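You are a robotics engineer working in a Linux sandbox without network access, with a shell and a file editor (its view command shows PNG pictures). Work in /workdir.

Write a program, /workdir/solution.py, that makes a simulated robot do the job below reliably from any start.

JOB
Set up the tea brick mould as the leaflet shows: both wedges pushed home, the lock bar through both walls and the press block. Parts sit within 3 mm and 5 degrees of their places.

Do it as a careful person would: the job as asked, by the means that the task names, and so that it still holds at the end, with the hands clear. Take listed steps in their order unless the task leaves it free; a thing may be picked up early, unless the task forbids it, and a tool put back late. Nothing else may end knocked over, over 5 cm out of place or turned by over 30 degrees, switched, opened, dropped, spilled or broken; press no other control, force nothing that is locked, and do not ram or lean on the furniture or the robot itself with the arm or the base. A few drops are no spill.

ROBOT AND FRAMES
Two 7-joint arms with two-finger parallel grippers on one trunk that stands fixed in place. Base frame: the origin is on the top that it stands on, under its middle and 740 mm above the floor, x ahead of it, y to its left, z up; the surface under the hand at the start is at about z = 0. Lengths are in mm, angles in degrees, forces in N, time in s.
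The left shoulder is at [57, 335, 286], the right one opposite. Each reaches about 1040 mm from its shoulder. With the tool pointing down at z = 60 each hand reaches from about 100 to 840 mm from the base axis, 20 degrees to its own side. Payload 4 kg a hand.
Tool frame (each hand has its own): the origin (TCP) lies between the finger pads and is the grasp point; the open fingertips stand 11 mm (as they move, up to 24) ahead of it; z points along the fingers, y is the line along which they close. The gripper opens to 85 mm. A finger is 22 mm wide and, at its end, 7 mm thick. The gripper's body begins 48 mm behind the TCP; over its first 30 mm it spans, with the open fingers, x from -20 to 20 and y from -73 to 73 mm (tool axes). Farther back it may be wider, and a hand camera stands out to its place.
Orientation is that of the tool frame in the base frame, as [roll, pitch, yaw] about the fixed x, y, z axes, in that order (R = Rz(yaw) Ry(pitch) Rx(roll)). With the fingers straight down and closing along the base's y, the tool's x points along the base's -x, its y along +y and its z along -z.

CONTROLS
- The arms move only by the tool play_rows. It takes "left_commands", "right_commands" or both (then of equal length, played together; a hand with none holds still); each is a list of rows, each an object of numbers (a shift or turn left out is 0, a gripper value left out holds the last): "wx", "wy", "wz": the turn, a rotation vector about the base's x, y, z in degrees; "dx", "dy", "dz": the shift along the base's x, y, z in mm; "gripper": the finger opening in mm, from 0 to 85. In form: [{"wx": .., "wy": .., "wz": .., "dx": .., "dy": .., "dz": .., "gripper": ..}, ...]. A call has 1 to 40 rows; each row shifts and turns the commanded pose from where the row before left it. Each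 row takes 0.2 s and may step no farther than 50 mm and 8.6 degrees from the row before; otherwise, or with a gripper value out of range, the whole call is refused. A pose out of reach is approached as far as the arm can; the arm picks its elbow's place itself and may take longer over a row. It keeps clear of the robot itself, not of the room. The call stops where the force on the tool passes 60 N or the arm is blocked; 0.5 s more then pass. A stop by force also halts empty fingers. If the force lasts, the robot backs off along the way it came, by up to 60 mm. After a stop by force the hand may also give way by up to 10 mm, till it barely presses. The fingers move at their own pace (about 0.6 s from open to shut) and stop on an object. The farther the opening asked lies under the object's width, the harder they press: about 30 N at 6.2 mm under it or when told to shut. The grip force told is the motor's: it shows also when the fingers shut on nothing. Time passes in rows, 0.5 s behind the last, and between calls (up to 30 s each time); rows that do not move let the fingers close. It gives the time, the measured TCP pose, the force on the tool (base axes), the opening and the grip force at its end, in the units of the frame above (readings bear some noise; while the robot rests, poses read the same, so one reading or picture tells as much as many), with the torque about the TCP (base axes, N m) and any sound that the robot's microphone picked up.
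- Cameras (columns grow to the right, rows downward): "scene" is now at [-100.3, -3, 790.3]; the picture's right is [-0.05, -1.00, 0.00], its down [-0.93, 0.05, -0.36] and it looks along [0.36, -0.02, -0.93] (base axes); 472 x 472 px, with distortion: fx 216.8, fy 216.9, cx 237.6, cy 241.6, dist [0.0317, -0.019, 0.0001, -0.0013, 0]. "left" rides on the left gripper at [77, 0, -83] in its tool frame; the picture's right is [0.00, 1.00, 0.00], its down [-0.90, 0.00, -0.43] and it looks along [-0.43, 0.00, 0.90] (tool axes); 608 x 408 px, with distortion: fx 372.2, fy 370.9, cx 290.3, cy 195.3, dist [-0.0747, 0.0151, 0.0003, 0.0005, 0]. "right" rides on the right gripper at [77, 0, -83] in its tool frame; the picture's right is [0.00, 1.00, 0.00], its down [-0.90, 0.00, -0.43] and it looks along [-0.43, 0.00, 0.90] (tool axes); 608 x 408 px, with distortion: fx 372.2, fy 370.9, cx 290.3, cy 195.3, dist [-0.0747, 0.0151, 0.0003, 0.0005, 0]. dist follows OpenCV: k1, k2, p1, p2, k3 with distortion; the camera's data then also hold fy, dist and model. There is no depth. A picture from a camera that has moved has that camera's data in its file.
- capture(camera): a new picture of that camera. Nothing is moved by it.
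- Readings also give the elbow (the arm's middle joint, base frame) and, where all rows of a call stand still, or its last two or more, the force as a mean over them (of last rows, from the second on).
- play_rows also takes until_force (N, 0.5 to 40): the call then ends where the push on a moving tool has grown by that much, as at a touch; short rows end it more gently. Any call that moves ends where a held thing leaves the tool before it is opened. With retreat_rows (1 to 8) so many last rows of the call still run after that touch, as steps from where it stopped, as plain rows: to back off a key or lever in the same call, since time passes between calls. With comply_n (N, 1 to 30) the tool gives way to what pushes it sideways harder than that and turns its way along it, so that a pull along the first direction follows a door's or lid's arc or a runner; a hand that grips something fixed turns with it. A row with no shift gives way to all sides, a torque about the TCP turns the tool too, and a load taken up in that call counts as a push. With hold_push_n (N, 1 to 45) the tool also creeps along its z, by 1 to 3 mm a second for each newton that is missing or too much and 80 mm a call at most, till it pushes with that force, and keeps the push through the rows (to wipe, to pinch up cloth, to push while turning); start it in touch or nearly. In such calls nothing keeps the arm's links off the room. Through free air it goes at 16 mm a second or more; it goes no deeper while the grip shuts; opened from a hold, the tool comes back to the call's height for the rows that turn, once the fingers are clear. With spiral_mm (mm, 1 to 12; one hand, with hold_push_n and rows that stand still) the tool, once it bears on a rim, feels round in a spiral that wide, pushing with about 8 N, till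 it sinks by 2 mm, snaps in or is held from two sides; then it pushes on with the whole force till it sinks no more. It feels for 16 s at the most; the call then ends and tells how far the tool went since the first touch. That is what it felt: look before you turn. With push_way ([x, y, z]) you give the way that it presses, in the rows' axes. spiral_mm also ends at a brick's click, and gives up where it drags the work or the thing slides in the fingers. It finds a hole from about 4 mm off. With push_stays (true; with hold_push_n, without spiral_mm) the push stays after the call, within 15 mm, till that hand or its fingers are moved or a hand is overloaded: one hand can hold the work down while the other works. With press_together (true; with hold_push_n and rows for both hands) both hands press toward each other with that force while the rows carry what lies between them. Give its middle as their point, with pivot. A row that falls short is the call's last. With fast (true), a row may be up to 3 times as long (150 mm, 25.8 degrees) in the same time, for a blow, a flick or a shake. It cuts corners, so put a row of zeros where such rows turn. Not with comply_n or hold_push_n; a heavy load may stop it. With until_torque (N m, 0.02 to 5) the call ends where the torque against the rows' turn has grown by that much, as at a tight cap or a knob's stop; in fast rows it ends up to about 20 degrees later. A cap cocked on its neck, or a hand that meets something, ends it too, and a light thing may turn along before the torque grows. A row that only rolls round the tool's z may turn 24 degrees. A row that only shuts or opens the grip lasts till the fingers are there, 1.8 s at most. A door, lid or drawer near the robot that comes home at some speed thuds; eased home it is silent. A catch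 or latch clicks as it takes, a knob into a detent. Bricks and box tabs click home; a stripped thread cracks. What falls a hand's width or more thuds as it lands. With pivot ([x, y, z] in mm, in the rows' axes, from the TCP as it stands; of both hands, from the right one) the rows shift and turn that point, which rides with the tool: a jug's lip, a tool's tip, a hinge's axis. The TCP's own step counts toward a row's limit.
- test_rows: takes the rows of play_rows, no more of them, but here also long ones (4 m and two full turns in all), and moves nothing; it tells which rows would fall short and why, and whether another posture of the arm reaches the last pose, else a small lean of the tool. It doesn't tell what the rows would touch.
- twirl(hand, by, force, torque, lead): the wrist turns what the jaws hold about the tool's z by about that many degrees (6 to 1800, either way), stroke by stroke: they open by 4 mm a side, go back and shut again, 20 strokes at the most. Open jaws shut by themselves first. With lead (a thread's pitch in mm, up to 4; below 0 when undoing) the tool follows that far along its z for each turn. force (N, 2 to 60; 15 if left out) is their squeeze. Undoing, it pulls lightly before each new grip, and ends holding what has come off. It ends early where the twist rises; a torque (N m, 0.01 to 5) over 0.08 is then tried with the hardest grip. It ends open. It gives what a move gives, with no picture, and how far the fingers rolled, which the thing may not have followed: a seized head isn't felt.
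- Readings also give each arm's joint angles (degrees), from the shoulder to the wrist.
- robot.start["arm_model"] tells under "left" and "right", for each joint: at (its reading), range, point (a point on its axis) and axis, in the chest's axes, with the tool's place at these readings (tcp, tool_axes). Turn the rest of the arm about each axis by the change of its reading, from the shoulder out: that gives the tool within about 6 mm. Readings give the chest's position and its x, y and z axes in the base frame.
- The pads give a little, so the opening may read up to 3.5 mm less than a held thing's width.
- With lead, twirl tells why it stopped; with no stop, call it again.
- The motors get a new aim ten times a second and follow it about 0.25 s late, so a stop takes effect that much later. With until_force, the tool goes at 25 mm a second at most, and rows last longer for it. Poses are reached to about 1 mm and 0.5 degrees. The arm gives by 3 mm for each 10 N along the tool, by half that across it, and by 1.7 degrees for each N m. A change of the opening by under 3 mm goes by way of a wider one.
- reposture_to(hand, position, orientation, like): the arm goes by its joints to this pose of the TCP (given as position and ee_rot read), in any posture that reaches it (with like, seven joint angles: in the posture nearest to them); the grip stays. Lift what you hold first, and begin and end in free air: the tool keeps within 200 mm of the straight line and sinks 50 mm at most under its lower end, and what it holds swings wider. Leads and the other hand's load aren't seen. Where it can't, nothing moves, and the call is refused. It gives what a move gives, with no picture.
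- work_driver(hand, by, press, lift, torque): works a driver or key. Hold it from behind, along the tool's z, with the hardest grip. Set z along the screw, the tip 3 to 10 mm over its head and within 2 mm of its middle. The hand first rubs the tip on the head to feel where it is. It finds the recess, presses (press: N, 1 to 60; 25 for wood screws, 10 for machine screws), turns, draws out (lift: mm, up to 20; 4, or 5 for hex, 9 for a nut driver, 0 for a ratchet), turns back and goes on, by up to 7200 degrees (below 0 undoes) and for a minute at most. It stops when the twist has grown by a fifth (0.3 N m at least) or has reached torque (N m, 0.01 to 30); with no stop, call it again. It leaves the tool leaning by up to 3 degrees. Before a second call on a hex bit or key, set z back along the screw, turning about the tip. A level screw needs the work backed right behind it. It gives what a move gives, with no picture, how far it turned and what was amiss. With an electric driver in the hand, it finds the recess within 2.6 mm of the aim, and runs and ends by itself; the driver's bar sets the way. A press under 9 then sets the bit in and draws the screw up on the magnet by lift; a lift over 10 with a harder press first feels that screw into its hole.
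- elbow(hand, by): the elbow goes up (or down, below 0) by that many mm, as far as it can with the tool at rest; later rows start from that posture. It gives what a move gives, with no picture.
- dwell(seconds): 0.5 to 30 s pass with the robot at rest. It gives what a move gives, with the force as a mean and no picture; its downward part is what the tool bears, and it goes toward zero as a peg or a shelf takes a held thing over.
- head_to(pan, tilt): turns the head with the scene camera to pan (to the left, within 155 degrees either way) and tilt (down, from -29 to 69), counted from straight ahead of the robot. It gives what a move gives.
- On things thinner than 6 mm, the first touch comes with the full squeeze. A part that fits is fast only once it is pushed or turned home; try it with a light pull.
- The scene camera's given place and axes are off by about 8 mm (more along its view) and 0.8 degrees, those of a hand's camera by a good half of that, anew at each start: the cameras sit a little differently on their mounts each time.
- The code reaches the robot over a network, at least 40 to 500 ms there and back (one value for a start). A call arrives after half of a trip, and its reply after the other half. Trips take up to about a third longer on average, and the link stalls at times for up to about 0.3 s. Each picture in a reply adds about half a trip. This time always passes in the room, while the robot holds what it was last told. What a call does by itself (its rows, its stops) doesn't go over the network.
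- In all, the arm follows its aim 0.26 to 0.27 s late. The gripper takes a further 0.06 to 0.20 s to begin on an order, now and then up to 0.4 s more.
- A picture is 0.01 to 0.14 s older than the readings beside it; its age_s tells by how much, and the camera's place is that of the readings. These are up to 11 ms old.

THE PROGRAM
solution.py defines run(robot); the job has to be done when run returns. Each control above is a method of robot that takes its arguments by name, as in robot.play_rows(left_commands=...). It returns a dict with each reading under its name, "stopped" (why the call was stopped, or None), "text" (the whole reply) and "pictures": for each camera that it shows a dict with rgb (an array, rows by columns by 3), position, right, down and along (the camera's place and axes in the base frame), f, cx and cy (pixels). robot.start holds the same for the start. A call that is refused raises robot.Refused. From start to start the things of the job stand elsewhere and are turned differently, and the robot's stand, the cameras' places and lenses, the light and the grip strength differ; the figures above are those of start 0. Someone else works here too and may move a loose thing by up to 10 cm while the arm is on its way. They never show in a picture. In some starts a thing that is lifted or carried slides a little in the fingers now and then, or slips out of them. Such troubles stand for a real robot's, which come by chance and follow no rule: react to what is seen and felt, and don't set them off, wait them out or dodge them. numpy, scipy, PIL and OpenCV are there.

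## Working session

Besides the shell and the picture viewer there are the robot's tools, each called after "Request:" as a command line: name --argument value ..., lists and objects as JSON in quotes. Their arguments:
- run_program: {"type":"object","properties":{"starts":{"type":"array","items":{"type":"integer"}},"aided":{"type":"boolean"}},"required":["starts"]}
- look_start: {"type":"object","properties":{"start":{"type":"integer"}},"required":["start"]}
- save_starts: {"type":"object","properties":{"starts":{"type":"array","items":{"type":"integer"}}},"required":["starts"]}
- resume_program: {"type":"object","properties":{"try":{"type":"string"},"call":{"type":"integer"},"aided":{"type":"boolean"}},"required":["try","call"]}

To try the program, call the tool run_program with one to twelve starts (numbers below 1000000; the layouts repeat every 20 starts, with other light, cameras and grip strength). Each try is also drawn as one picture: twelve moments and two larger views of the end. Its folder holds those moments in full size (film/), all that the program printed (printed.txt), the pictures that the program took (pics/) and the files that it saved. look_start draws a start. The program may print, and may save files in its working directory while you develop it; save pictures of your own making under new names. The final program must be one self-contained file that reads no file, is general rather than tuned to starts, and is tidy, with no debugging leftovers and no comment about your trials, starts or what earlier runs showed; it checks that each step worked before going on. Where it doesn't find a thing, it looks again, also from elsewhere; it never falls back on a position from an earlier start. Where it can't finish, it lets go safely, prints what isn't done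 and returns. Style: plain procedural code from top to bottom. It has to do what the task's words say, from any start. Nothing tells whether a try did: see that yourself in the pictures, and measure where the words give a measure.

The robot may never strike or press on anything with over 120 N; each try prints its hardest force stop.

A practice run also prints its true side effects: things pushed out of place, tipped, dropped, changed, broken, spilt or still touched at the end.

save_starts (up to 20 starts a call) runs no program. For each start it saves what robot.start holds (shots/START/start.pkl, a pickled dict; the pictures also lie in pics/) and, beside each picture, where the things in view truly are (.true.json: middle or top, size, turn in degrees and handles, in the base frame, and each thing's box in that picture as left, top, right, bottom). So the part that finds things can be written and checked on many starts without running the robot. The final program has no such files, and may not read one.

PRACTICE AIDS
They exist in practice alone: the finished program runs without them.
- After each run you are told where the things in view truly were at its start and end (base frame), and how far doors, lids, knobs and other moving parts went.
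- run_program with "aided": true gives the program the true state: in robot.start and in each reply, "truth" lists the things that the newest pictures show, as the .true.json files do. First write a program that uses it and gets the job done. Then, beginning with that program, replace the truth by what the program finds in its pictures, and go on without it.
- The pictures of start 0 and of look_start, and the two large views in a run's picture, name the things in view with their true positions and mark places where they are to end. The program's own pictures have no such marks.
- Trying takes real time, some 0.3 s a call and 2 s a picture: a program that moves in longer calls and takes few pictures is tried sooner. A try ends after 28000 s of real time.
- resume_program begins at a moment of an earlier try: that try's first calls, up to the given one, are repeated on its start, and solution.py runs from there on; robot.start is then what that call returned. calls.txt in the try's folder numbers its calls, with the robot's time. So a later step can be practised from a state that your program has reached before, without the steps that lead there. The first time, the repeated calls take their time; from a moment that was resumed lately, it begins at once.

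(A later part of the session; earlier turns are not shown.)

```bash
cd /workdir && ls && wc -l src/*.py && cat src/a_shapes.py src/b_fit.py
```

```text
build.py
dev
dump.py
lg.sh
pics
runs
shots
solution.py
src
start0
  233 src/a_shapes.py
  179 src/b_fit.py
  173 src/c_find.py
  244 src/d_arm.py
  150 src/e_survey.py
  159 src/f_plan.py
  342 src/g_steps.py
 1480 total
"""Set up the tea brick mould: plate, long walls, short walls, wedges, press block, lock bar.

Poses are 4x4 matrices, lengths are in mm and angles in degrees. Each thing is a dict with its
kind and its pose; a part's own frame has x along its length and the origin under its middle.
"""
import itertools

import cv2
import numpy as np
from numpy.linalg import inv, norm
from scipy.spatial import ConvexHull, KDTree
from scipy.spatial.transform import Rotation

HANDS = ('left', 'right')
TABLE = -0.2
SHAPES = {}
STATE = {}


class Setback(Exception):
    """A step did not work out, and may be tried again."""


# ---------------------------------------------------------------- poses

def frame(x=0, y=0, z=0, yaw=0, pitch=0, roll=0):
    pose = np.eye(4)
    pose[:3, :3] = Rotation.from_euler('xyz', [roll, pitch, yaw], degrees=True).as_matrix()
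    pose[:3, 3] = x, y, z
    return pose


def moved(pose, shift, turn=(0, 0, 0)):
    """The pose shifted, and turned about its own origin, along the base's axes."""
    out = pose.copy()
    out[:3, :3] = Rotation.from_rotvec(turn, degrees=True).as_matrix() @ pose[:3, :3]
    out[:3, 3] += shift
    return out


def raised(pose, height):
    out = pose.copy()
    out[..., 2, 3] += height
    return out


def backed(pose, distance):
    """The tool pose drawn back along the fingers."""
    return pose @ frame(z=-distance)


def difference(start, end):
    """The shift and the turn (a rotation vector) that take one pose to another."""
    turn = Rotation.from_matrix(end[:3, :3] @ start[:3, :3].T).as_rotvec(degrees=True)
    return end[:3, 3] - start[:3, 3], turn


def apply(pose, points):
    return points @ pose[:3, :3].T + pose[:3, 3]


def unit(vectors):
    return vectors / np.maximum(norm(vectors, axis=-1, keepdims=True), 1e-9)


def wrap(angle):
    return (angle + 180) % 360 - 180


# ---------------------------------------------------------------- shapes

def box(x0, x1, y0, y1, z0, z1):
    return np.array(list(itertools.product((x0, x1), (y0, y1), (z0, z1))), float)


def mirrored(axis, solids):
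    return solids + [solid * np.where(np.arange(3) == axis, -1, 1) for solid in solids]


def part_solids():
    """Each kind of part as a list of convex solids with eight corners."""
    lug = box(-20.9, 20.9, 57, 68, 17.6, 37.8)
    lug[[0, 4], 1] = 54.7
    bed_ends = mirrored(0, [box(65.8, 85.1, 26.4, 42.6, 9.5, 17.6), box(20.9, 27.3, 43.2, 68, 17.6, 37.8)])
    bed_side = [box(-85.1, 85.1, 21, 26.4, 9.5, 17.6), box(-85.1, 85.1, 42.6, 70.1, 9.5, 17.6), lug]
    wedge = box(-19.9, 19.9, -8.05, 8.05, 0, 37.8)
    wedge[[2, 6], 1] = 3.05
    bar_tip = box(59.2, 65, -4.95, 4.95, 0, 9.9)
    bar_tip[4:] = box(65, 65, -2.85, 2.85, 2.1, 7.8)[4:]
    return {
        'bed': [box(-85.1, 85.1, -70.1, 70.1, 0, 9.5), box(-36, 36, -21, 21, 9.5, 14.6)]
        + mirrored(0, [box(36, 85.1, -21, 21, 9.5, 17.6)]) + mirrored(1, bed_side + bed_ends),
        'plate': [box(-41.3, 41.3, -26.2, 26.2, 2.6, 10.65), box(-35.3, 35.3, -20.3, 20.3, 0, 2.6)],
        'long wall': [box(-6, 6, -7.4, 7.4, 0, 51.4), box(-6, 6, -7.4, 7.4, 62.9, 71.8)] + mirrored(0, [
            box(6, 41.55, -7.4, 7.4, 0, 71.8), box(41.55, 54.85, -7.4, 7.4, 0, 8.6),
            box(41.55, 54.85, -2.5, 7.4, 8.6, 71.8), box(54.85, 64.9, -7.4, 7.4, 0, 71.8)]),
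        'short wall': [box(-31.3, 31.3, -5.95, 5.95, 0, 35.8)],
        'wedge': [wedge],
        'press block': [box(-41.1, 41.1, -26.2, 26.2, 0, 13.5), box(-6, 6, -6.85, 6.85, 13.5, 21),
                        box(-6, 6, -6.85, 6.85, 33.2, 61.8)] + mirrored(0, [box(6, 53.9, -6.85, 6.85, 13.5, 61.8)]),
        'lock bar': [box(-59.2, 59.2, -4.95, 4.95, 0, 9.9)] + mirrored(0, [bar_tip])}


def face_planes(solids):
    """Outward normal and offset of the six faces of each solid."""
    corners = np.array(solids)[:, [(0, 1, 3, 2), (4, 6, 7, 5), (0, 4, 5, 1), (2, 3, 7, 6), (0, 2, 6, 4), (1, 5, 7, 3)]]
    middles = corners.mean(2)
    normals = unit(np.cross(corners[:, :, 2] - corners[:, :, 0], corners[:, :, 3] - corners[:, :, 1]))
    normals *= np.sign((normals * (middles - middles.mean(1, keepdims=True))).sum(2))[..., None]
    return normals, (normals * middles).sum(2)


def edge_samples(solids, spacing):
    """Points along the real edges of a shape: position, direction and the way out into the air."""
    normals, offsets = face_planes(solids)
    angles = (np.arange(16) + 0.5) * np.pi / 8
    samples = {}
    for solid, a, bit in itertools.product(solids, range(8), (1, 2, 4)):
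        if a & bit:
            continue
        span = solid[a | bit] - solid[a]
        way = unit(span)
        side = unit(np.cross(way, np.eye(3)[np.argmin(abs(way))]))
        ring = np.outer(np.cos(angles), side) + np.outer(np.sin(angles), np.cross(way, side))
        count = max(1, round(norm(span) / spacing))
        for point in solid[a] + np.outer((np.arange(count) + 0.5) / count, span):
            inside = ((normals @ (point + 0.2 * ring).T) <= offsets[..., None]).all(1).any(0)
            if inside.sum() % 8:
                samples[tuple(np.round(point))] = point, way, unit(ring[~inside].sum(0))
    return np.array(list(samples.values())).transpose(1, 0, 2)


def surface_points(solids, spacing):
    points = []
    for solid in solids:
        steps = [np.linspace(0, 1, int(norm(solid[bit] - solid[0]) / spacing) + 2) for bit in (4, 2, 1)]
        grid = np.stack(np.meshgrid(*steps), -1).reshape(-1, 1, 3)
        grid = grid[((grid == 0) | (grid == 1)).any((1, 2))]
        points.append(np.where(box(0, 1, 0, 1, 0, 1), grid, 1 - grid).prod(2) @ solid)
    return np.vstack(points)


def resting_poses(corners, weight_centre):
    """The ways in which a shape can rest on the table, upright first."""
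    rests = []
    for plane in sorted(ConvexHull(corners).equations, key=lambda plane: plane[2]):
        if all(plane[:3] @ rest[2, :3] > -0.99 for rest in rests):
            rest = np.eye(4)
            rest[:3, :3] = Rotation.align_vectors([[0, 0, -1]], [plane[:3]])[0].as_matrix()
            rest[:3, 3] = *-(rest[:2, :3] @ weight_centre), TABLE - plane[3]
            lying = apply(rest, corners)
            footprint = cv2.convexHull(lying[lying[:, 2] < TABLE + 0.1, :2].astype(np.float32))
            if cv2.pointPolygonTest(footprint, (0, 0), True) > 2:
                rests.append(rest)
    return rests


def build_shapes():
    for kind, solids in part_solids().items():
        corners = np.vstack(solids)
        volumes = [np.ptp(solid, axis=0).prod() for solid in solids]
        centre = np.average([solid.mean(0) for solid in solids], axis=0, weights=volumes)
        rests = resting_poses(corners, centre)
        if kind == 'short wall':
            rests = [rest for rest in rests if rest[2, :3].sum() > 0]
        SHAPES[kind] = dict(solids=solids, corners=corners, centre=centre, planes=face_planes(solids),
                            edges=edge_samples(solids, 3 if kind == 'bed' else 2), surface=surface_points(solids, 6),
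                            rests=rests[:1] if kind in ('bed', 'lock bar') else rests)


def centre_of(thing):
    return apply(thing['pose'], SHAPES[thing['kind']]['centre'])


def middle_of(thing):
    corners = SHAPES[thing['kind']]['corners']
    return apply(thing['pose'], (corners.min(0) + corners.max(0)) / 2)


def put(thing, pose):
    """Give a thing a new pose; the parts that sit in it go along."""
    for part in thing.get('parts', ()):
        part['pose'] = pose @ inv(thing['pose']) @ part['pose']
    thing['pose'] = pose


def is_loose(thing):
    return thing['kind'] != 'bed' and 'seat' not in thing


def without(things, *some):
    return [thing for thing in things if not any(thing is other for other in some)]


def inside(kind, points, depth=0):
    """Which points, given in a part's own frame, lie at least that deep in it."""
    normals, offsets = SHAPES[kind]['planes']
    return (normals @ points.T < offsets[..., None] - depth).all(1).any(0)


def overlaps(thing, other):
    """Whether one thing reaches well into the other."""
    points = apply(inv(other['pose']) @ thing['pose'], SHAPES[thing['kind']]['surface'])
    return inside(other['kind'], points, 2).any() or norm(centre_of(thing) - centre_of(other)) < 12


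def finger_reach(opening):
    """How far the fingertips stand ahead of the TCP."""
    return np.sqrt(57.15 ** 2 - (opening / 2 - 5.3) ** 2) - 32.4


def pad_points(opening):
    """A point for each square millimetre of the finger pads, midway between them, in the tool frame."""
    return np.stack(np.meshgrid(np.arange(-10.5, 11), [0], finger_reach(opening) - np.arange(0.5, 30)), -1).reshape(-1, 3)


def hand_boxes(opening):
    """The hand as boxes in the tool frame (x, y and z ranges); each stands for itself and its mirror image in y."""
    half, tip = opening / 2, finger_reach(opening)
    knuckle = np.interp(opening, (0, 26, 85), (57, 61.5, 64.5)), np.interp(opening, (0, 85), (-62, -85))
    link = np.linspace((half + 26, tip - 49), knuckle, 4)
    return np.array([(-11, 11, half, half + 7, tip - 38, tip),
                     (-8, 8, half, half + 13.5, tip - 38, tip - 5),
                     (-14, 14, half, half + 32.5, tip - 57, tip - 38),
                     (-19.5, 19.5, min(half, 10), half + 14, -90, tip - 55),
                     *[(-14, 14, 30, y + 6.5, -95, z + 7) for y, z in link[1:]],
                     (-20, 20, 0, 42, -95, -48),
                     (-38, 38, 0, 40, -200, -93),
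                     (-46, 46, 0, 46, -350, -200),
                     (62, 100, 0, 16, -115, -80),
                     (35, 90, 0, 50, -165, -115)])


# ---------------------------------------------------------------- measuring by edges

NOMINAL_MOUNT = frame(76.9, 0, -83, pitch=-25.5) @ frame(yaw=90)
ON_TABLE = (20, 20, 0.02, 0.01, 0.01, 20)


def make_view(picture, hand, tool, opening):
    rgb = np.asarray(picture['rgb'], np.float32)
    smooth = cv2.GaussianBlur(rgb, (0, 0), 0.7)
    grain = np.median(norm(smooth[:, 1:] - smooth[:, :-1], axis=2))
    return dict(hand=hand, tool=tool, opening=opening, image=smooth, faint=max(2.0, 1.6 * grain),
                focal=np.array([picture['f'], picture['fy']]), middle=np.array([picture['cx'], picture['cy']]),
                distortion=np.array(picture['dist'], float))


def camera_of(view):
    return view['tool'] @ STATE['mount'][view['hand']]


def project(view, points):
    """Pixel positions of points of the base frame; far outside the picture for those behind the camera."""
    local = apply(inv(camera_of(view)), points)
    x, y = np.clip(local[:, :2] / np.maximum(local[:, 2:], 1), -1.5, 1.5).T
    k1, k2, p1, p2, k3 = view['distortion']
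    r = x * x + y * y
    radial = 1 + r * (k1 + r * (k2 + r * k3))
    bent = np.stack([x * radial + 2 * p1 * x * y + p2 * (r + 2 * x * x),
                     y * radial + 2 * p2 * x * y + p1 * (r + 2 * y * y)], 1)
    return bent * view['focal'] + view['middle']


def in_picture(view, pixels, border=5):
    return ((pixels > border) & (pixels < np.array(view['image'].shape[1::-1]) - 1 - border)).all(1)


def sample(image, pixels):
    pixels = pixels.astype(np.float32)
    return cv2.remap(image, pixels[..., 0], pixels[..., 1], cv2.INTER_CUBIC, borderMode=cv2.BORDER_REPLICATE)


def hidden(planes, pose, eye, points):
    """Which points lie behind a shape, seen from the eye."""
    normals, offsets = planes
    eye, points = apply(inv(pose), eye), apply(inv(pose), points)
    rates = normals @ (points - eye).T
    crossings = (offsets - normals @ eye)[..., None] / np.where(abs(rates) < 1e-9, 1e-9, rates)
    enter = np.where(rates < 0, crossings, 0).max(1, initial=0)
    leave = np.where(rates < 0, 1, crossings).min(1, initial=1)
    return (enter < leave).any(0)


def behind_fingers(view, points):
    grown = hand_boxes(view['opening'])[:7] + [-1.5, 1.5, -1, 2, -1, 1.5]
    planes = face_planes(mirrored(1, [box(*limits) for limits in grown]))
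    return hidden(planes, view['tool'], camera_of(view)[:3, 3], points)


def in_sight(view, thing, others, points):
    """The indices of those points on a thing that the camera can see."""
    eye = camera_of(view)[:3, 3]
    keep = np.flatnonzero(in_picture(view, project(view, points)))
    keep = keep[~behind_fingers(view, points[keep])]
    sight = unit(centre_of(thing) - eye)
    for other in [thing, *without(others, thing)]:
        if norm(np.cross(centre_of(other) - eye, sight)) < 190:
            keep = keep[~hidden(SHAPES[other['kind']]['planes'], other['pose'], eye, points[keep])]
    return keep


def visible_edges(view, thing, others):
    """The thing's edge points that the camera can see: base position, pixel, and the pixel direction across."""
    points, ways, outs = SHAPES[thing['kind']]['edges']
    keep = in_sight(view, thing, others, apply(thing['pose'], points + 0.1 * outs))
    world = apply(thing['pose'], points[keep])
    pixels = project(view, world)
    along = unit(project(view, apply(thing['pose'], points[keep] + ways[keep])) - pixels)
    return world, pixels, along[:, ::-1] * [1, -1]


def nearest_edges(view, pixels, across, width):
    """Look across each expected edge for a real one: its offset in pixels, and how clear it is (0 to 1)."""
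    steps = np.arange(-width - 1.5, width + 1.51, 0.5)
    lines = pixels[:, None] + steps[:, None] * across[:, None]
    along = (across[:, ::-1] * [1, -1])[:, None]
    profile = np.mean([sample(view['image'], lines + shift * along) for shift in (-1.5, 0, 1.5)], axis=0)
    slope = norm(profile[:, 2:] - profile[:, :-2], axis=2)
    before, here, after = slope[:, :-2], slope[:, 1:-1], slope[:, 2:]
    steps = steps[2:-2]
    merit = np.where((here >= before) & (here > after), np.sqrt(here) * np.exp(-0.5 * (steps / width) ** 2), 0)
    best = np.arange(len(merit)), merit.argmax(1)
    bend = np.minimum(before[best] - 2 * here[best] + after[best], -1e-6)
    offsets = steps[best[1]] + np.clip(0.25 * (before[best] - after[best]) / bend, -0.5, 0.5)
    return offsets, np.clip((here[best] / view['faint'] - 1) / 2, 0, 1) * (merit[best] > 0)


def best_shift(view, pixels, across, reach):
    """The shift of up to `reach` pixels that lays most of the expected edges on real ones."""
    if 'slopes' not in view:
        down, right = np.gradient(cv2.GaussianBlur(view['image'], (0, 0), 1), axis=(0, 1))
        view['slopes'] = np.stack([right, down], -1) / view['faint']
    steps = np.arange(-reach, reach + 1, 2)
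    shifts = np.stack(np.meshgrid(steps, steps), -1).reshape(-1, 2)
    some = slice(None, None, len(pixels) // 200 + 1)
    u, v = np.clip(pixels[some] + shifts[:, None] + 0.5, 0, np.array(view['image'].shape[1::-1]) - 1).astype(int).T
    slope = norm((view['slopes'][v, u] * across[some, None, None]).sum(3), axis=2)
    return shifts[np.argmax(np.tanh(slope / 3).mean(0) * (1 - 0.15 * norm(shifts, axis=1) / reach))]


def motion_rates(gradients, points, about):
    """How pixel offsets change with a small shift (mm) and turn (degrees) in the frame `about`."""
    turning = np.radians(np.cross(points - about[:3, 3], gradients))
    return np.hstack([gradients @ about[:3, :3], turning @ about[:3, :3]])


def small_motion(step):
    return moved(np.eye(4), step[:3], step[3:])


def fit(views, things, spread, others=(), axes=np.eye(4), widths=(5, 3, 2, 1.5), reach=0, calibrate=False):
    """Move the things till their edges lie on those in the pictures.

    `spread` tells how far off each may be: three shifts and three turns along `axes`.
    `reach` is how many pixels away they are first sought. With `calibrate`, the mounts of the hand cameras are fitted too.
    """
    spreads = np.concatenate([spread] * len(things) + [(6, 6, 6, 1, 1, 1)] * len(HANDS))
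    total = np.zeros(len(spreads))
    for width in widths:
        pivots = [moved(axes, centre_of(thing) - axes[:3, 3]) for thing in things]
        rates, offsets, weights = [np.zeros((0, len(total)))], [[]], [[]]
        for view, (index, thing) in itertools.product(views, enumerate(things)):
            world, pixels, across = visible_edges(view, thing, [*things, *without(others, *things)])
            if len(world) < 5:
                continue
            shift = best_shift(view, pixels, across, reach) if reach else np.zeros(2)
            offset, clear = nearest_edges(view, pixels + shift, across, width)
            gradients = np.stack([((project(view, world + way) - pixels) * across).sum(1) for way in np.eye(3)], 1)
            rate = np.zeros((len(world), len(total) // 6, 6))
            rate[:, index] = motion_rates(gradients, world, pivots[index])
            if calibrate:
                rate[:, len(things) + HANDS.index(view['hand'])] = -motion_rates(gradients, world, camera_of(view))
            rates.append(rate.reshape(len(world), -1))
            offsets.append(offset + across @ shift)
            weights.append(clear)
        rates, offsets, weights = np.vstack(rates), np.concatenate(offsets), np.concatenate(weights)
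        step = np.zeros(len(total))
        for scale in np.geomspace(width + reach, max(0.4, width / 5), 6):
            trust = weights / (1 + ((offsets - rates @ step) / scale) ** 2) ** 2
            step = np.linalg.solve(rates.T * trust @ rates + np.diag(spreads ** -2.0),
                                   rates.T * trust @ offsets - total / spreads ** 2)
        total, reach = total + step, 0
        step = step.reshape(-1, 6)
        for thing, pivot, change in zip(things, pivots, step):
            put(thing, pivot @ small_motion(change) @ inv(pivot) @ thing['pose'])
        for hand, change in zip(HANDS, step[len(things):]):
            STATE['mount'][hand] = STATE['mount'][hand] @ small_motion(change)


def edges_shown(views, thing, others):
    """For each expected edge point of a thing, from 0 to 1, how well the pictures show it."""
    shown = []
    for view in views:
        world, pixels, across = visible_edges(view, thing, others)
        if len(world):
            offset, clear = nearest_edges(view, pixels, across, 1.5)
            shown.extend(np.minimum(2 * clear, 1) * np.exp(-0.5 * (offset / 0.8) ** 2))
    return np.array(shown)


def agreement(views, thing, others=()):
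    """The share of a thing's expected edges that the pictures do show."""
    shown = edges_shown(views, thing, others)
    return shown.sum() / (len(shown) + 5)


def evidence(views, thing, others):
    """Edges that are there count for a pose, and those that are missing count against it."""
    return (edges_shown(views, thing, others) - 0.4).sum()
```

```bash
cd /workdir && cat src/c_find.py src/d_arm.py
```

```text
# ---------------------------------------------------------------- finding things by colour and outline

# Colour against the mat's, in logarithms: the range of red over blue, of green over both, and of brightness.
COLOURS = {'mat': ((-0.09, 0.09), (-0.03, 0.025), (-1.0, 0.22)),
           'paper': ((0.14, 0.45), (-0.05, 0.04), (0.05, 1.2)),
           'bed': ((0.05, 0.36), (0.035, 0.12), (-1.6, -0.1)),
           'plate': ((0.55, 1.25), (0.115, 0.24), (-0.7, 0.8)),
           'long wall': ((0.4, 1.0), (-0.035, 0.035), (-1.3, 0.3)),
           'short wall': ((0.4, 1.0), (-0.035, 0.035), (-1.3, 0.3)),
           'wedge': ((0.1, 0.95), (-0.17, -0.045), (-1.7, 0.3)),
           'press block': ((0.45, 1.0), (0.04, 0.115), (-0.8, 0.6)),
           'lock bar': ((0.14, 0.45), (-0.04, 0.03), (-0.4, 1.0))}
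CELL = 5
FLOOR_PLAN = np.stack(np.meshgrid(np.arange(-100, 760, CELL), np.arange(-1000, 1000, CELL), [TABLE], indexing='ij'), -1)[:, :, 0]


def colour_share(view, name):
    """For each pixel, from 0 to 1, how well it has the named colour. The bluest large area is the mat."""
    if 'tones' not in view:
        red, green, blue = np.log(view['image'] + 4).transpose(2, 0, 1)
        tones = np.stack([red - blue, green - (red + blue) / 2, green], -1)
        lit = tones[green > np.log(70)]
        mat = lit[abs(lit[:, 0] - np.percentile(lit[:, 0], 15)) < 0.06]
        view['tones'] = tones - np.median(mat, axis=0)
    if name not in view:
        low, high = np.transpose(COLOURS[name])
        beyond = np.maximum(low - view['tones'], view['tones'] - high) / (0.06, 0.015, 0.15)
        view[name] = np.clip(1 - beyond.max(2), 0, 1).astype(np.float32)
    return view[name]


def point_at(view, pixel, height):
    """The point at that height which the camera sees at the pixel."""
    flat = cv2.undistortPoints(np.array([[(pixel - view['middle']) / view['focal']]]), np.eye(3), view['distortion'])
    camera = camera_of(view)
    sight = camera[:3, :3] @ [*flat[0, 0], 1]
    return camera[:3, 3] + sight * (height - camera[2, 3]) / sight[2]


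def outline(view, thing, corner, size):
    """Masks of the thing and of a ring around it, in a window of the picture."""
    mask = np.zeros(size, np.uint8)
    pixels = project(view, apply(thing['pose'], SHAPES[thing['kind']]['corners'])) - corner
    for solid in np.round(pixels * 16).astype(np.int32).reshape(-1, 8, 2):
        cv2.fillConvexPoly(mask, cv2.convexHull(solid), 1, shift=4)
    return mask, cv2.dilate(mask, np.ones((9, 9), np.uint8)) - mask


def best_outline(view, likeness, kind, rest, pixel, yaws):
    """Near the pixel, the yaw and pixel at which the outline of a resting part fits best, and how well."""
    shape = SHAPES[kind]
    place = point_at(view, pixel, apply(rest, shape['centre'])[2])
    scale = view['focal'][0] / (camera_of(view)[2, 3] - 60)
    radius = int(scale * 1.1 * norm(shape['corners'] - shape['centre'], axis=1).max()) + 6
    slack = radius // 3
    u, v = np.clip(pixel, 0, np.array(likeness.shape[::-1]) - 1)
    window = np.pad(likeness, radius + slack)[v:, u:][:2 * (radius + slack) + 1, :2 * (radius + slack) + 1]
    results = []
    for yaw in yaws:
        thing = dict(kind=kind, pose=frame(*place[:2], 0, yaw) @ rest)
        mask, ring = outline(view, thing, pixel - radius, (2 * radius + 1,) * 2)
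        pattern = (mask / (mask.sum() + 1) - 0.7 * ring / (ring.sum() + 1)).astype(np.float32)
        _, score, _, shift = cv2.minMaxLoc(cv2.matchTemplate(window, pattern, cv2.TM_CCORR))
        results.append((score, yaw, np.add((u - slack, v - slack), shift)))
    return max(results, key=lambda result: result[0])


def guesses(view, kind, rests, known):
    """Rough poses, with their merit, at which that kind of part may lie on a patch of its colour."""
    shape = SHAPES[kind]
    colour = colour_share(view, kind).copy()
    likeness = (colour + 1 - colour_share(view, 'mat')) / 2
    for thing in known:
        colour[outline(view, thing, (0, 0), colour.shape)[0] > 0] = 0
    patches = (cv2.GaussianBlur(colour, (0, 0), 3 if kind == 'bed' else 1.2) > 0.45).astype(np.uint8)
    _, _, stats, middles = cv2.connectedComponentsWithStats(patches)
    size = np.sort(np.ptp(shape['corners'], axis=0)) * view['focal'][0] / camera_of(view)[2, 3]
    fitting = (stats[:, 4] > 0.35 * size[0] * size[2]) & (stats[:, 2:4].max(1) < 2.5 * norm(size))
    found = []
    for middle, rest in itertools.product(middles[1:][fitting[1:]], rests):
        score, yaw, pixel = best_outline(view, likeness, kind, rest, middle.astype(int), range(0, 360, 12))
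        if score > 0.35:
            score, yaw, pixel = best_outline(view, likeness, kind, rest, pixel, range(yaw - 9, yaw + 10, 3))
            x, y, _ = point_at(view, pixel, apply(rest, shape['centre'])[2])
            found.append((score, frame(x, y, 0, yaw) @ rest))
    return found


def looks_right(views, thing):
    """How well, in its best picture, a thing has its own colour inside its outline and the mat around it."""
    best = 0
    for view in views:
        if in_picture(view, project(view, centre_of(thing)[None]))[0]:
            mask, ring = outline(view, thing, (0, 0), view['image'].shape[:2])
            own, around = (colour_share(view, name)[area > 0].sum() / (area.sum() + 1)
                           for name, area in ((thing['kind'], mask), ('mat', ring)))
            best = max(best, min(1, own / 0.5) * min(1, around / 0.7) ** 2)
    return best


def own_colour(views, thing, others):
    """The share of a thing's visible surface that has its own colour, in its best picture."""
    points, best = apply(thing['pose'], SHAPES[thing['kind']]['surface']), 0
    for view in views:
        lifted = points + 0.5 * unit(camera_of(view)[:3, 3] - points)
        u, v = np.round(project(view, lifted[in_sight(view, thing, others, lifted)])).astype(int).T
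        best = max(best, colour_share(view, thing['kind'])[v, u].sum() / (len(u) + 3))
    return best


def look_alikes(thing, toppled):
    """The thing's pose, and the other resting poses in which it would fill about the same room."""
    kind, poses = thing['kind'], [thing['pose']]
    flips = [(-1, -1, 1)] * (kind in ('long wall', 'wedge'))
    flips += [(1, -1, -1), (-1, 1, -1)] * (toppled and kind in ('long wall', 'wedge', 'plate'))
    for flip in flips:
        turned = thing['pose'][:3, :3] * flip
        rest = max(SHAPES[kind]['rests'], key=lambda rest: rest[2, :3] @ turned[2])
        spin = turned @ rest[:3, :3].T
        pose = frame(yaw=np.degrees(np.arctan2(spin[1, 0] - spin[0, 1], spin[0, 0] + spin[1, 1]))) @ rest
        pose[:2, 3] += (middle_of(thing) - middle_of(dict(thing, pose=pose)))[:2]
        poses.append(pose)
    return poses


def fit_either_way(views, thing, others, toppled, reach=0):
    """Fit a thing on the table as it is and turned over; change it only for a clearly better fit. Tell how well it agrees."""
    results, others = [], without(others, thing)
    for pose in look_alikes(thing, toppled):
        trial = dict(thing, pose=pose)
        fit(views, [trial], ON_TABLE, others, reach=reach)
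        results.append((evidence(views, trial, others) + 2 * (not results) + 3 * (pose[2, 2] > 0.9), trial['pose']))
    thing['pose'] = max(results, key=lambda result: result[0])[1]
    return agreement(views, thing, others)


def find(views, kind, count, known, toppled=False, least=0.58):
    """Up to `count` things of that kind that lie free on the mat and are not among the known ones."""
    rests = SHAPES[kind]['rests'] if toppled else SHAPES[kind]['rests'][:1]
    rough = sorted((guess for view in views for guess in guesses(view, kind, rests, known)), key=lambda guess: -guess[0])
    candidates = []
    for _, pose in rough[:25]:
        thing = dict(kind=kind, pose=pose)
        if not any(overlaps(thing, other) for other in known):
            edges = fit_either_way(views, thing, known, toppled)
            candidates.append((edges * looks_right(views, thing), thing))
    found = []
    for score, thing in sorted(candidates, key=lambda candidate: -candidate[0]):
        if score > least and len(found) < count and not any(overlaps(thing, other) for other in [*known, *found]):
            found.append(dict(thing, score=score))
    return found


def map_table(views):
    """Note where the mat is bare, and stand a steep ramp on the front edge of every leaflet."""
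    cells = FLOOR_PLAN.reshape(-1, 3)
    bare, paper = np.zeros((2, *FLOOR_PLAN.shape[:2]), bool)
    for view in views:
        pixels = project(view, cells)
        seen = in_picture(view, pixels).reshape(bare.shape)
        pixels = pixels.reshape(*bare.shape, 2)
        bare |= seen & (sample(colour_share(view, 'mat'), pixels) > 0.6)
        paper |= seen & (sample(colour_share(view, 'paper'), pixels) > 0.6)
    paper = cv2.morphologyEx(paper.astype(np.uint8), cv2.MORPH_CLOSE, np.ones((13, 13), np.uint8))
    paper = cv2.morphologyEx(paper & ~bare, cv2.MORPH_OPEN, np.ones((7, 13), np.uint8))
    paper[FLOOR_PLAN[..., 0] < 300] = 0
    columns = np.flatnonzero(paper.any(0))[::2]
    feet = FLOOR_PLAN[paper.argmax(0)[columns], columns] - (CELL / 2, 0, 0)
    ramp = [(0.5 * height, 0, height) for height in range(0, 280, 12)]
    STATE['leaflets'] = (feet[:, None] + ramp).reshape(-1, 3)
    STATE['bare'] = bare


# ---------------------------------------------------------------- reach and clearance

SHOULDERS = {'left': np.array([60, 330, 285.8]), 'right': np.array([60, -330, 285.8])}
SIDE = {'left': 1, 'right': -1}
UPPER_ARM, FOREARM, WRIST_TO_TCP = 420.8, 314.4, 309.4
DOWN = frame(roll=180)
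HAND_MARGINS = np.array([0, 0, 0, 1, 1, 1, 1, 2, 3, 5, 3, 3])
TRAVEL_FLOOR = 56


def joints_for(hand, pose):
    """The joint angles that reach a pose (or each of many) with the elbow up; a stretched or folded arm if out of reach."""
    x, y, z = (pose[..., :3, 3] - WRIST_TO_TCP * pose[..., :3, 2] - SHOULDERS[hand]).T
    span = np.clip(np.sqrt(x * x + y * y + z * z), 110, UPPER_ARM + FOREARM - 0.01)
    bend = np.arccos((span ** 2 - UPPER_ARM ** 2 - FOREARM ** 2) / (2 * UPPER_ARM * FOREARM))
    swing = np.arctan2(y, x)
    lean = np.arctan2(np.hypot(x, y), z) - np.arctan2(FOREARM * np.sin(bend), UPPER_ARM + FOREARM * np.cos(bend))
    forearm = Rotation.from_euler('yz', np.transpose([lean + bend, swing]))
    (xx, yx, _), (xy, yy, _), (xz, yz, zz) = (forearm.inv().as_matrix() @ pose[..., :3, :3] * [-1, -1, 1]).T
    sign = np.where(xz >= 0, 1, -1)
    roll = np.arctan2(sign * yz, sign * xz)
    tilt = sign * np.arccos(np.clip(zz, -1, 1))
    twist = np.arctan2(yx - xy, xx + yy) - roll
    side = SIDE[hand]
    return wrap(np.degrees([-side * swing, lean, 0 * lean, bend, side * roll, tilt, side * twist]))


def pose_for(hand, joints):
    swing, lean, _, bend, roll, tilt, twist = joints
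    side = SIDE[hand]
    return (frame(*SHOULDERS[hand], -side * swing, lean) @ frame(z=UPPER_ARM, pitch=bend)
            @ frame(z=FOREARM, yaw=side * roll, pitch=tilt) @ frame(z=WRIST_TO_TCP, yaw=side * twist + 180))


def halfway(hand, start, end):
    return pose_for(hand, (joints_for(hand, start) + joints_for(hand, end)) / 2)


def leeway(hand, pose):
    """Degrees left to the nearest joint limit; below zero where the arm should not go."""
    swing, _, _, bend, roll, tilt, twist = joints_for(hand, pose)
    return np.min([bend - 14, 2 * (142.5 - bend), 112 - abs(tilt), 168 - abs(twist),
                   168 - abs(wrap(roll + twist)), 150 - abs(swing)], axis=0)


def column(foot, head, radius):
    ring = radius * np.array([(np.cos(angle), np.sin(angle), 0) for angle in np.arange(16) * np.pi / 8])
    return (np.linspace(foot, head, int(norm(np.subtract(head, foot)) / 15) + 2)[:, None] + ring).reshape(-1, 3)


def obstacles(hand, spared=None):
    """Surface points of all that the hand must keep clear of, each with the margin that it asks for."""
    side = -SIDE[hand]
    robot = np.vstack([column((0, 0, 0), (0, 0, 110), 50), column((0, 0, 110), (-130, 0, 790), 22),
                       column((60, 330, 0), (60, 330, 340), 46), column((60, -330, 0), (60, -330, 340), 46),
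                       column((60, 330 * side, 286), (155, 510 * side, 650), 50)])
    groups = [(robot, 20), (STATE['leaflets'], 6)]
    for thing in without(STATE['things'], spared):
        groups.append((apply(thing['pose'], SHAPES[thing['kind']]['surface']), 4 if is_loose(thing) else 1.2))
    return np.vstack([np.insert(points, 3, margin, axis=1) for points, margin in groups])


def box_clearance(boxes, extra, pose, around, floor):
    """The least room left between boxes at a pose and the obstacles or a floor, after their margins."""
    low, high = boxes[:, ::2], boxes[:, 1::2]
    local = apply(inv(pose), around[:, :3])
    local[:, 1] = abs(local[:, 1])
    near = ((local > low.min(0) - 50) & (local < high.max(0) + 50)).all(1)
    gaps = norm(np.maximum(np.maximum(low[:, None] - local[near], local[near] - high[:, None]), 0), axis=2)
    up = pose[2, :3] * (1, -np.sign(pose[2, 1]), 1)
    heights = pose[2, 3] + np.minimum(low * up, high * up).sum(1) - floor
    return min((gaps - around[near, 3] - extra[:, None]).min(initial=30), (heights - extra).min())


def clearance(pose, opening, around, floor=1.2):
    return box_clearance(hand_boxes(min(opening, 85)), HAND_MARGINS, pose, around, floor)


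def load_clearance(kind, pose, around, floor):
    corners = SHAPES[kind]['corners']
    bounds = np.stack([corners.min(0), corners.max(0)], 1).reshape(1, 6)
    return box_clearance(bounds, np.zeros(1), pose, around, floor)


# ---------------------------------------------------------------- moving

def command(control, **arguments):
    STATE['reply'] = getattr(STATE['robot'], control)(**arguments)
    return STATE['reply']


def reading(hand, name):
    return STATE['reply'][f'{hand}_{name}']


def tool_of(hand):
    roll, pitch, yaw = reading(hand, 'ee_rot')
    return frame(*reading(hand, 'position'), yaw, pitch, roll)


def look(hand):
    picture = STATE['robot'].capture(camera=hand)['pictures'][hand]
    return make_view(picture, hand, tool_of(hand), reading(hand, 'opening'))


def rows_between(start, end, pace):
    shift, turn = difference(start, end)
    count = int(max(norm(shift) / pace, norm(turn) / 7.5)) + 1
    return [dict(zip(('dx', 'dy', 'dz', 'wx', 'wy', 'wz'), map(float, np.r_[shift, turn] / count)))] * count


def follow_load(hand):
    """Carry the held part's pose along with the hand, and notice if the fingers have lost it."""
    load = STATE['load'].get(hand)
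    if load:
        load['thing']['pose'] = tool_of(hand) @ load['in_hand']
        if reading(hand, 'opening') < load['width'] - 5:
            del STATE['load'][hand]
            STATE['dropped'].add(load['thing']['kind'])
            raise Setback(f"the {load['thing']['kind']} slipped out of the fingers")


def play(hand, rows, **options):
    """Play any number of rows; tell why they were stopped, if they were."""
    stopped = None
    while rows and not stopped:
        stopped = command('play_rows', **{hand + '_commands': rows[:40]}, **options)['stopped']
        rows = rows[40:]
    follow_load(hand)
    return stopped


def pause(count, **row):
    return [dict(row, dx=0)] * count


def line_to(hand, pose, pace=20, **options):
    """Go straight to a pose. The arm scatters round its aim by half a millimetre, so a small miss counts only in part."""
    start = tool_of(hand)
    shift, turn = difference(STATE['aim'][hand], start)
    if norm(shift) < 2 and norm(turn) < 1:
        start = moved(STATE['aim'][hand], 0.4 * shift, 0.4 * turn)
    STATE['aim'][hand] = pose
    return play(hand, rows_between(start, pose, pace) + pause(2), **options)


def set_fingers(hand, opening):
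    play(hand, pause(3, gripper=float(min(opening, 85))))


def route(hand, start, end, opening, load=None):
    """A free way from start to end: straight moves out, swings by the joints, straight moves in. None if there is none.

    It is a list of poses, each with whether the joints swing to it.
    """
    around = obstacles(hand, load and load['thing'])

    def room(pose, floor):
        gap = clearance(pose, opening, around, floor)
        return min(gap, load_clearance(load['thing']['kind'], pose @ load['in_hand'], around, floor)) if load else gap

    def can_slide(here, there):
        """Never closer to anything than at the outset, or than the margins allow."""
        shift, least = there[:3, 3] - here[:3, 3], min(0, room(here, -50)) - 1
        steps = np.linspace(0, shift, int(norm(shift) / 25) + 2)
        return leeway(hand, there) > -2 and all(room(moved(here, step), -50) > least for step in steps)

    def can_swing(here, there, needed):
        here, there = joints_for(hand, here), joints_for(hand, there)
        steps = np.linspace(here, there, int(abs(here - there).max() / 3) + 2)
        return all(room(pose_for(hand, joints), TRAVEL_FLOOR) >= needed for joints in steps)

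    def exits(pose, height):
        """Straight ways from a pose to about that height, where there is room to swing."""
        top = next((raised(pose, rise) for rise in np.arange(height - pose[2, 3], 0, -10)
                    if leeway(hand, raised(pose, rise)) > 0), pose)
        ways = [[pose, top]]
        for shift in ((90, 0, 0), (70, -70 * np.sign(pose[1, 3]), 0), (-70, 0, 0), (150, 0, 0)):
            ways += [[pose, top, moved(top, shift)], [pose, moved(pose, shift), moved(top, shift)]][:1 + (pose[2, 3] > 110)]
        return [way for way in ways if room(way[-1], TRAVEL_FLOOR) >= 8 and all(map(can_slide, way, way[1:]))]

    lowest = 240 if max(start[2, 3], end[2, 3]) > 330 else 0
    heights = [height for height in (0, 120, 150, 180, 210, 240, 290, 340, 400) if height >= lowest]
    options = []
    for height in heights:
        for out, back in itertools.product(exits(start, height), exits(end, height)):
            middle = halfway(hand, out[-1], back[-1])
            detours = [[]] + [[moved(middle, (shift, 0, max(0, height - middle[2, 3])))] for shift in (-80, 80, -180)]
            options += [(max(height, 100) + 25 * len(out + back + detour) - 3 * needed, needed, out, detour, back)
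                        for detour, needed in itertools.product(detours, (20, 8))]
        for _, needed, out, detour, back in sorted(options, key=lambda option: option[0]):
            swings = [out[-1], *detour, back[-1]]
            if all(leeway(hand, pose) > 0 for pose in detour) and all(map(can_swing, swings, swings[1:], [needed] * 2)):
                return [(pose, False) for pose in out[1:]] + [(pose, True) for pose in swings[1:]] + [
                    (pose, False) for pose in back[-2::-1]]
        options = []
    return None


def swing_to(hand, pose, splits=2):
    """Go to a pose in free air by the joints, ending with the elbow straight up; in shorter swings if that is refused."""
    angles = Rotation.from_matrix(pose[:3, :3]).as_euler('xyz', degrees=True)
    try:
        stopped = command('reposture_to', hand=hand, position=pose[:3, 3].tolist(), orientation=angles.tolist(),
                          like=joints_for(hand, pose).tolist())['stopped']
    except STATE['robot'].Refused as refusal:
        if not splits:
            raise Setback(f'the {hand} arm cannot go there: {refusal}') from None
        for stop in (halfway(hand, tool_of(hand), pose), pose):
            swing_to(hand, stop, splits - 1)
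        return
    follow_load(hand)
    if stopped:
        raise Setback(f'the {hand} hand was held up on its way')


def travel(hand, end, opening=None):
    """Take the hand, with what it holds, to a pose in free air; the fingers change their opening once it has risen."""
    openings = reading(hand, 'opening'), opening or reading(hand, 'opening')
    stops = route(hand, tool_of(hand), end, max(openings), STATE['load'].get(hand))
    if stops is None:
        raise Setback(f'no free way for the {hand} hand')
    for stop, by_joints in stops:
        if max(map(norm, difference(tool_of(hand), stop))) > 3:
            if by_joints:
                swing_to(hand, stop)
            elif line_to(hand, stop):
                raise Setback(f'the {hand} hand was held up on its way')
        if opening and abs(opening - reading(hand, 'opening')) > 3:
            set_fingers(hand, opening)
    if max(map(norm, difference(tool_of(hand), end))) > 8:
        raise Setback(f'the {hand} hand did not arrive')


def parking_pose(hand):
    return frame(300, 760 * SIDE[hand], 380, 60 * SIDE[hand]) @ DOWN


def make_way_for(hand):
    other = HANDS[hand == 'left']
    if norm(difference(tool_of(other), parking_pose(other))[0]) > 30:
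        travel(other, parking_pose(other))
```

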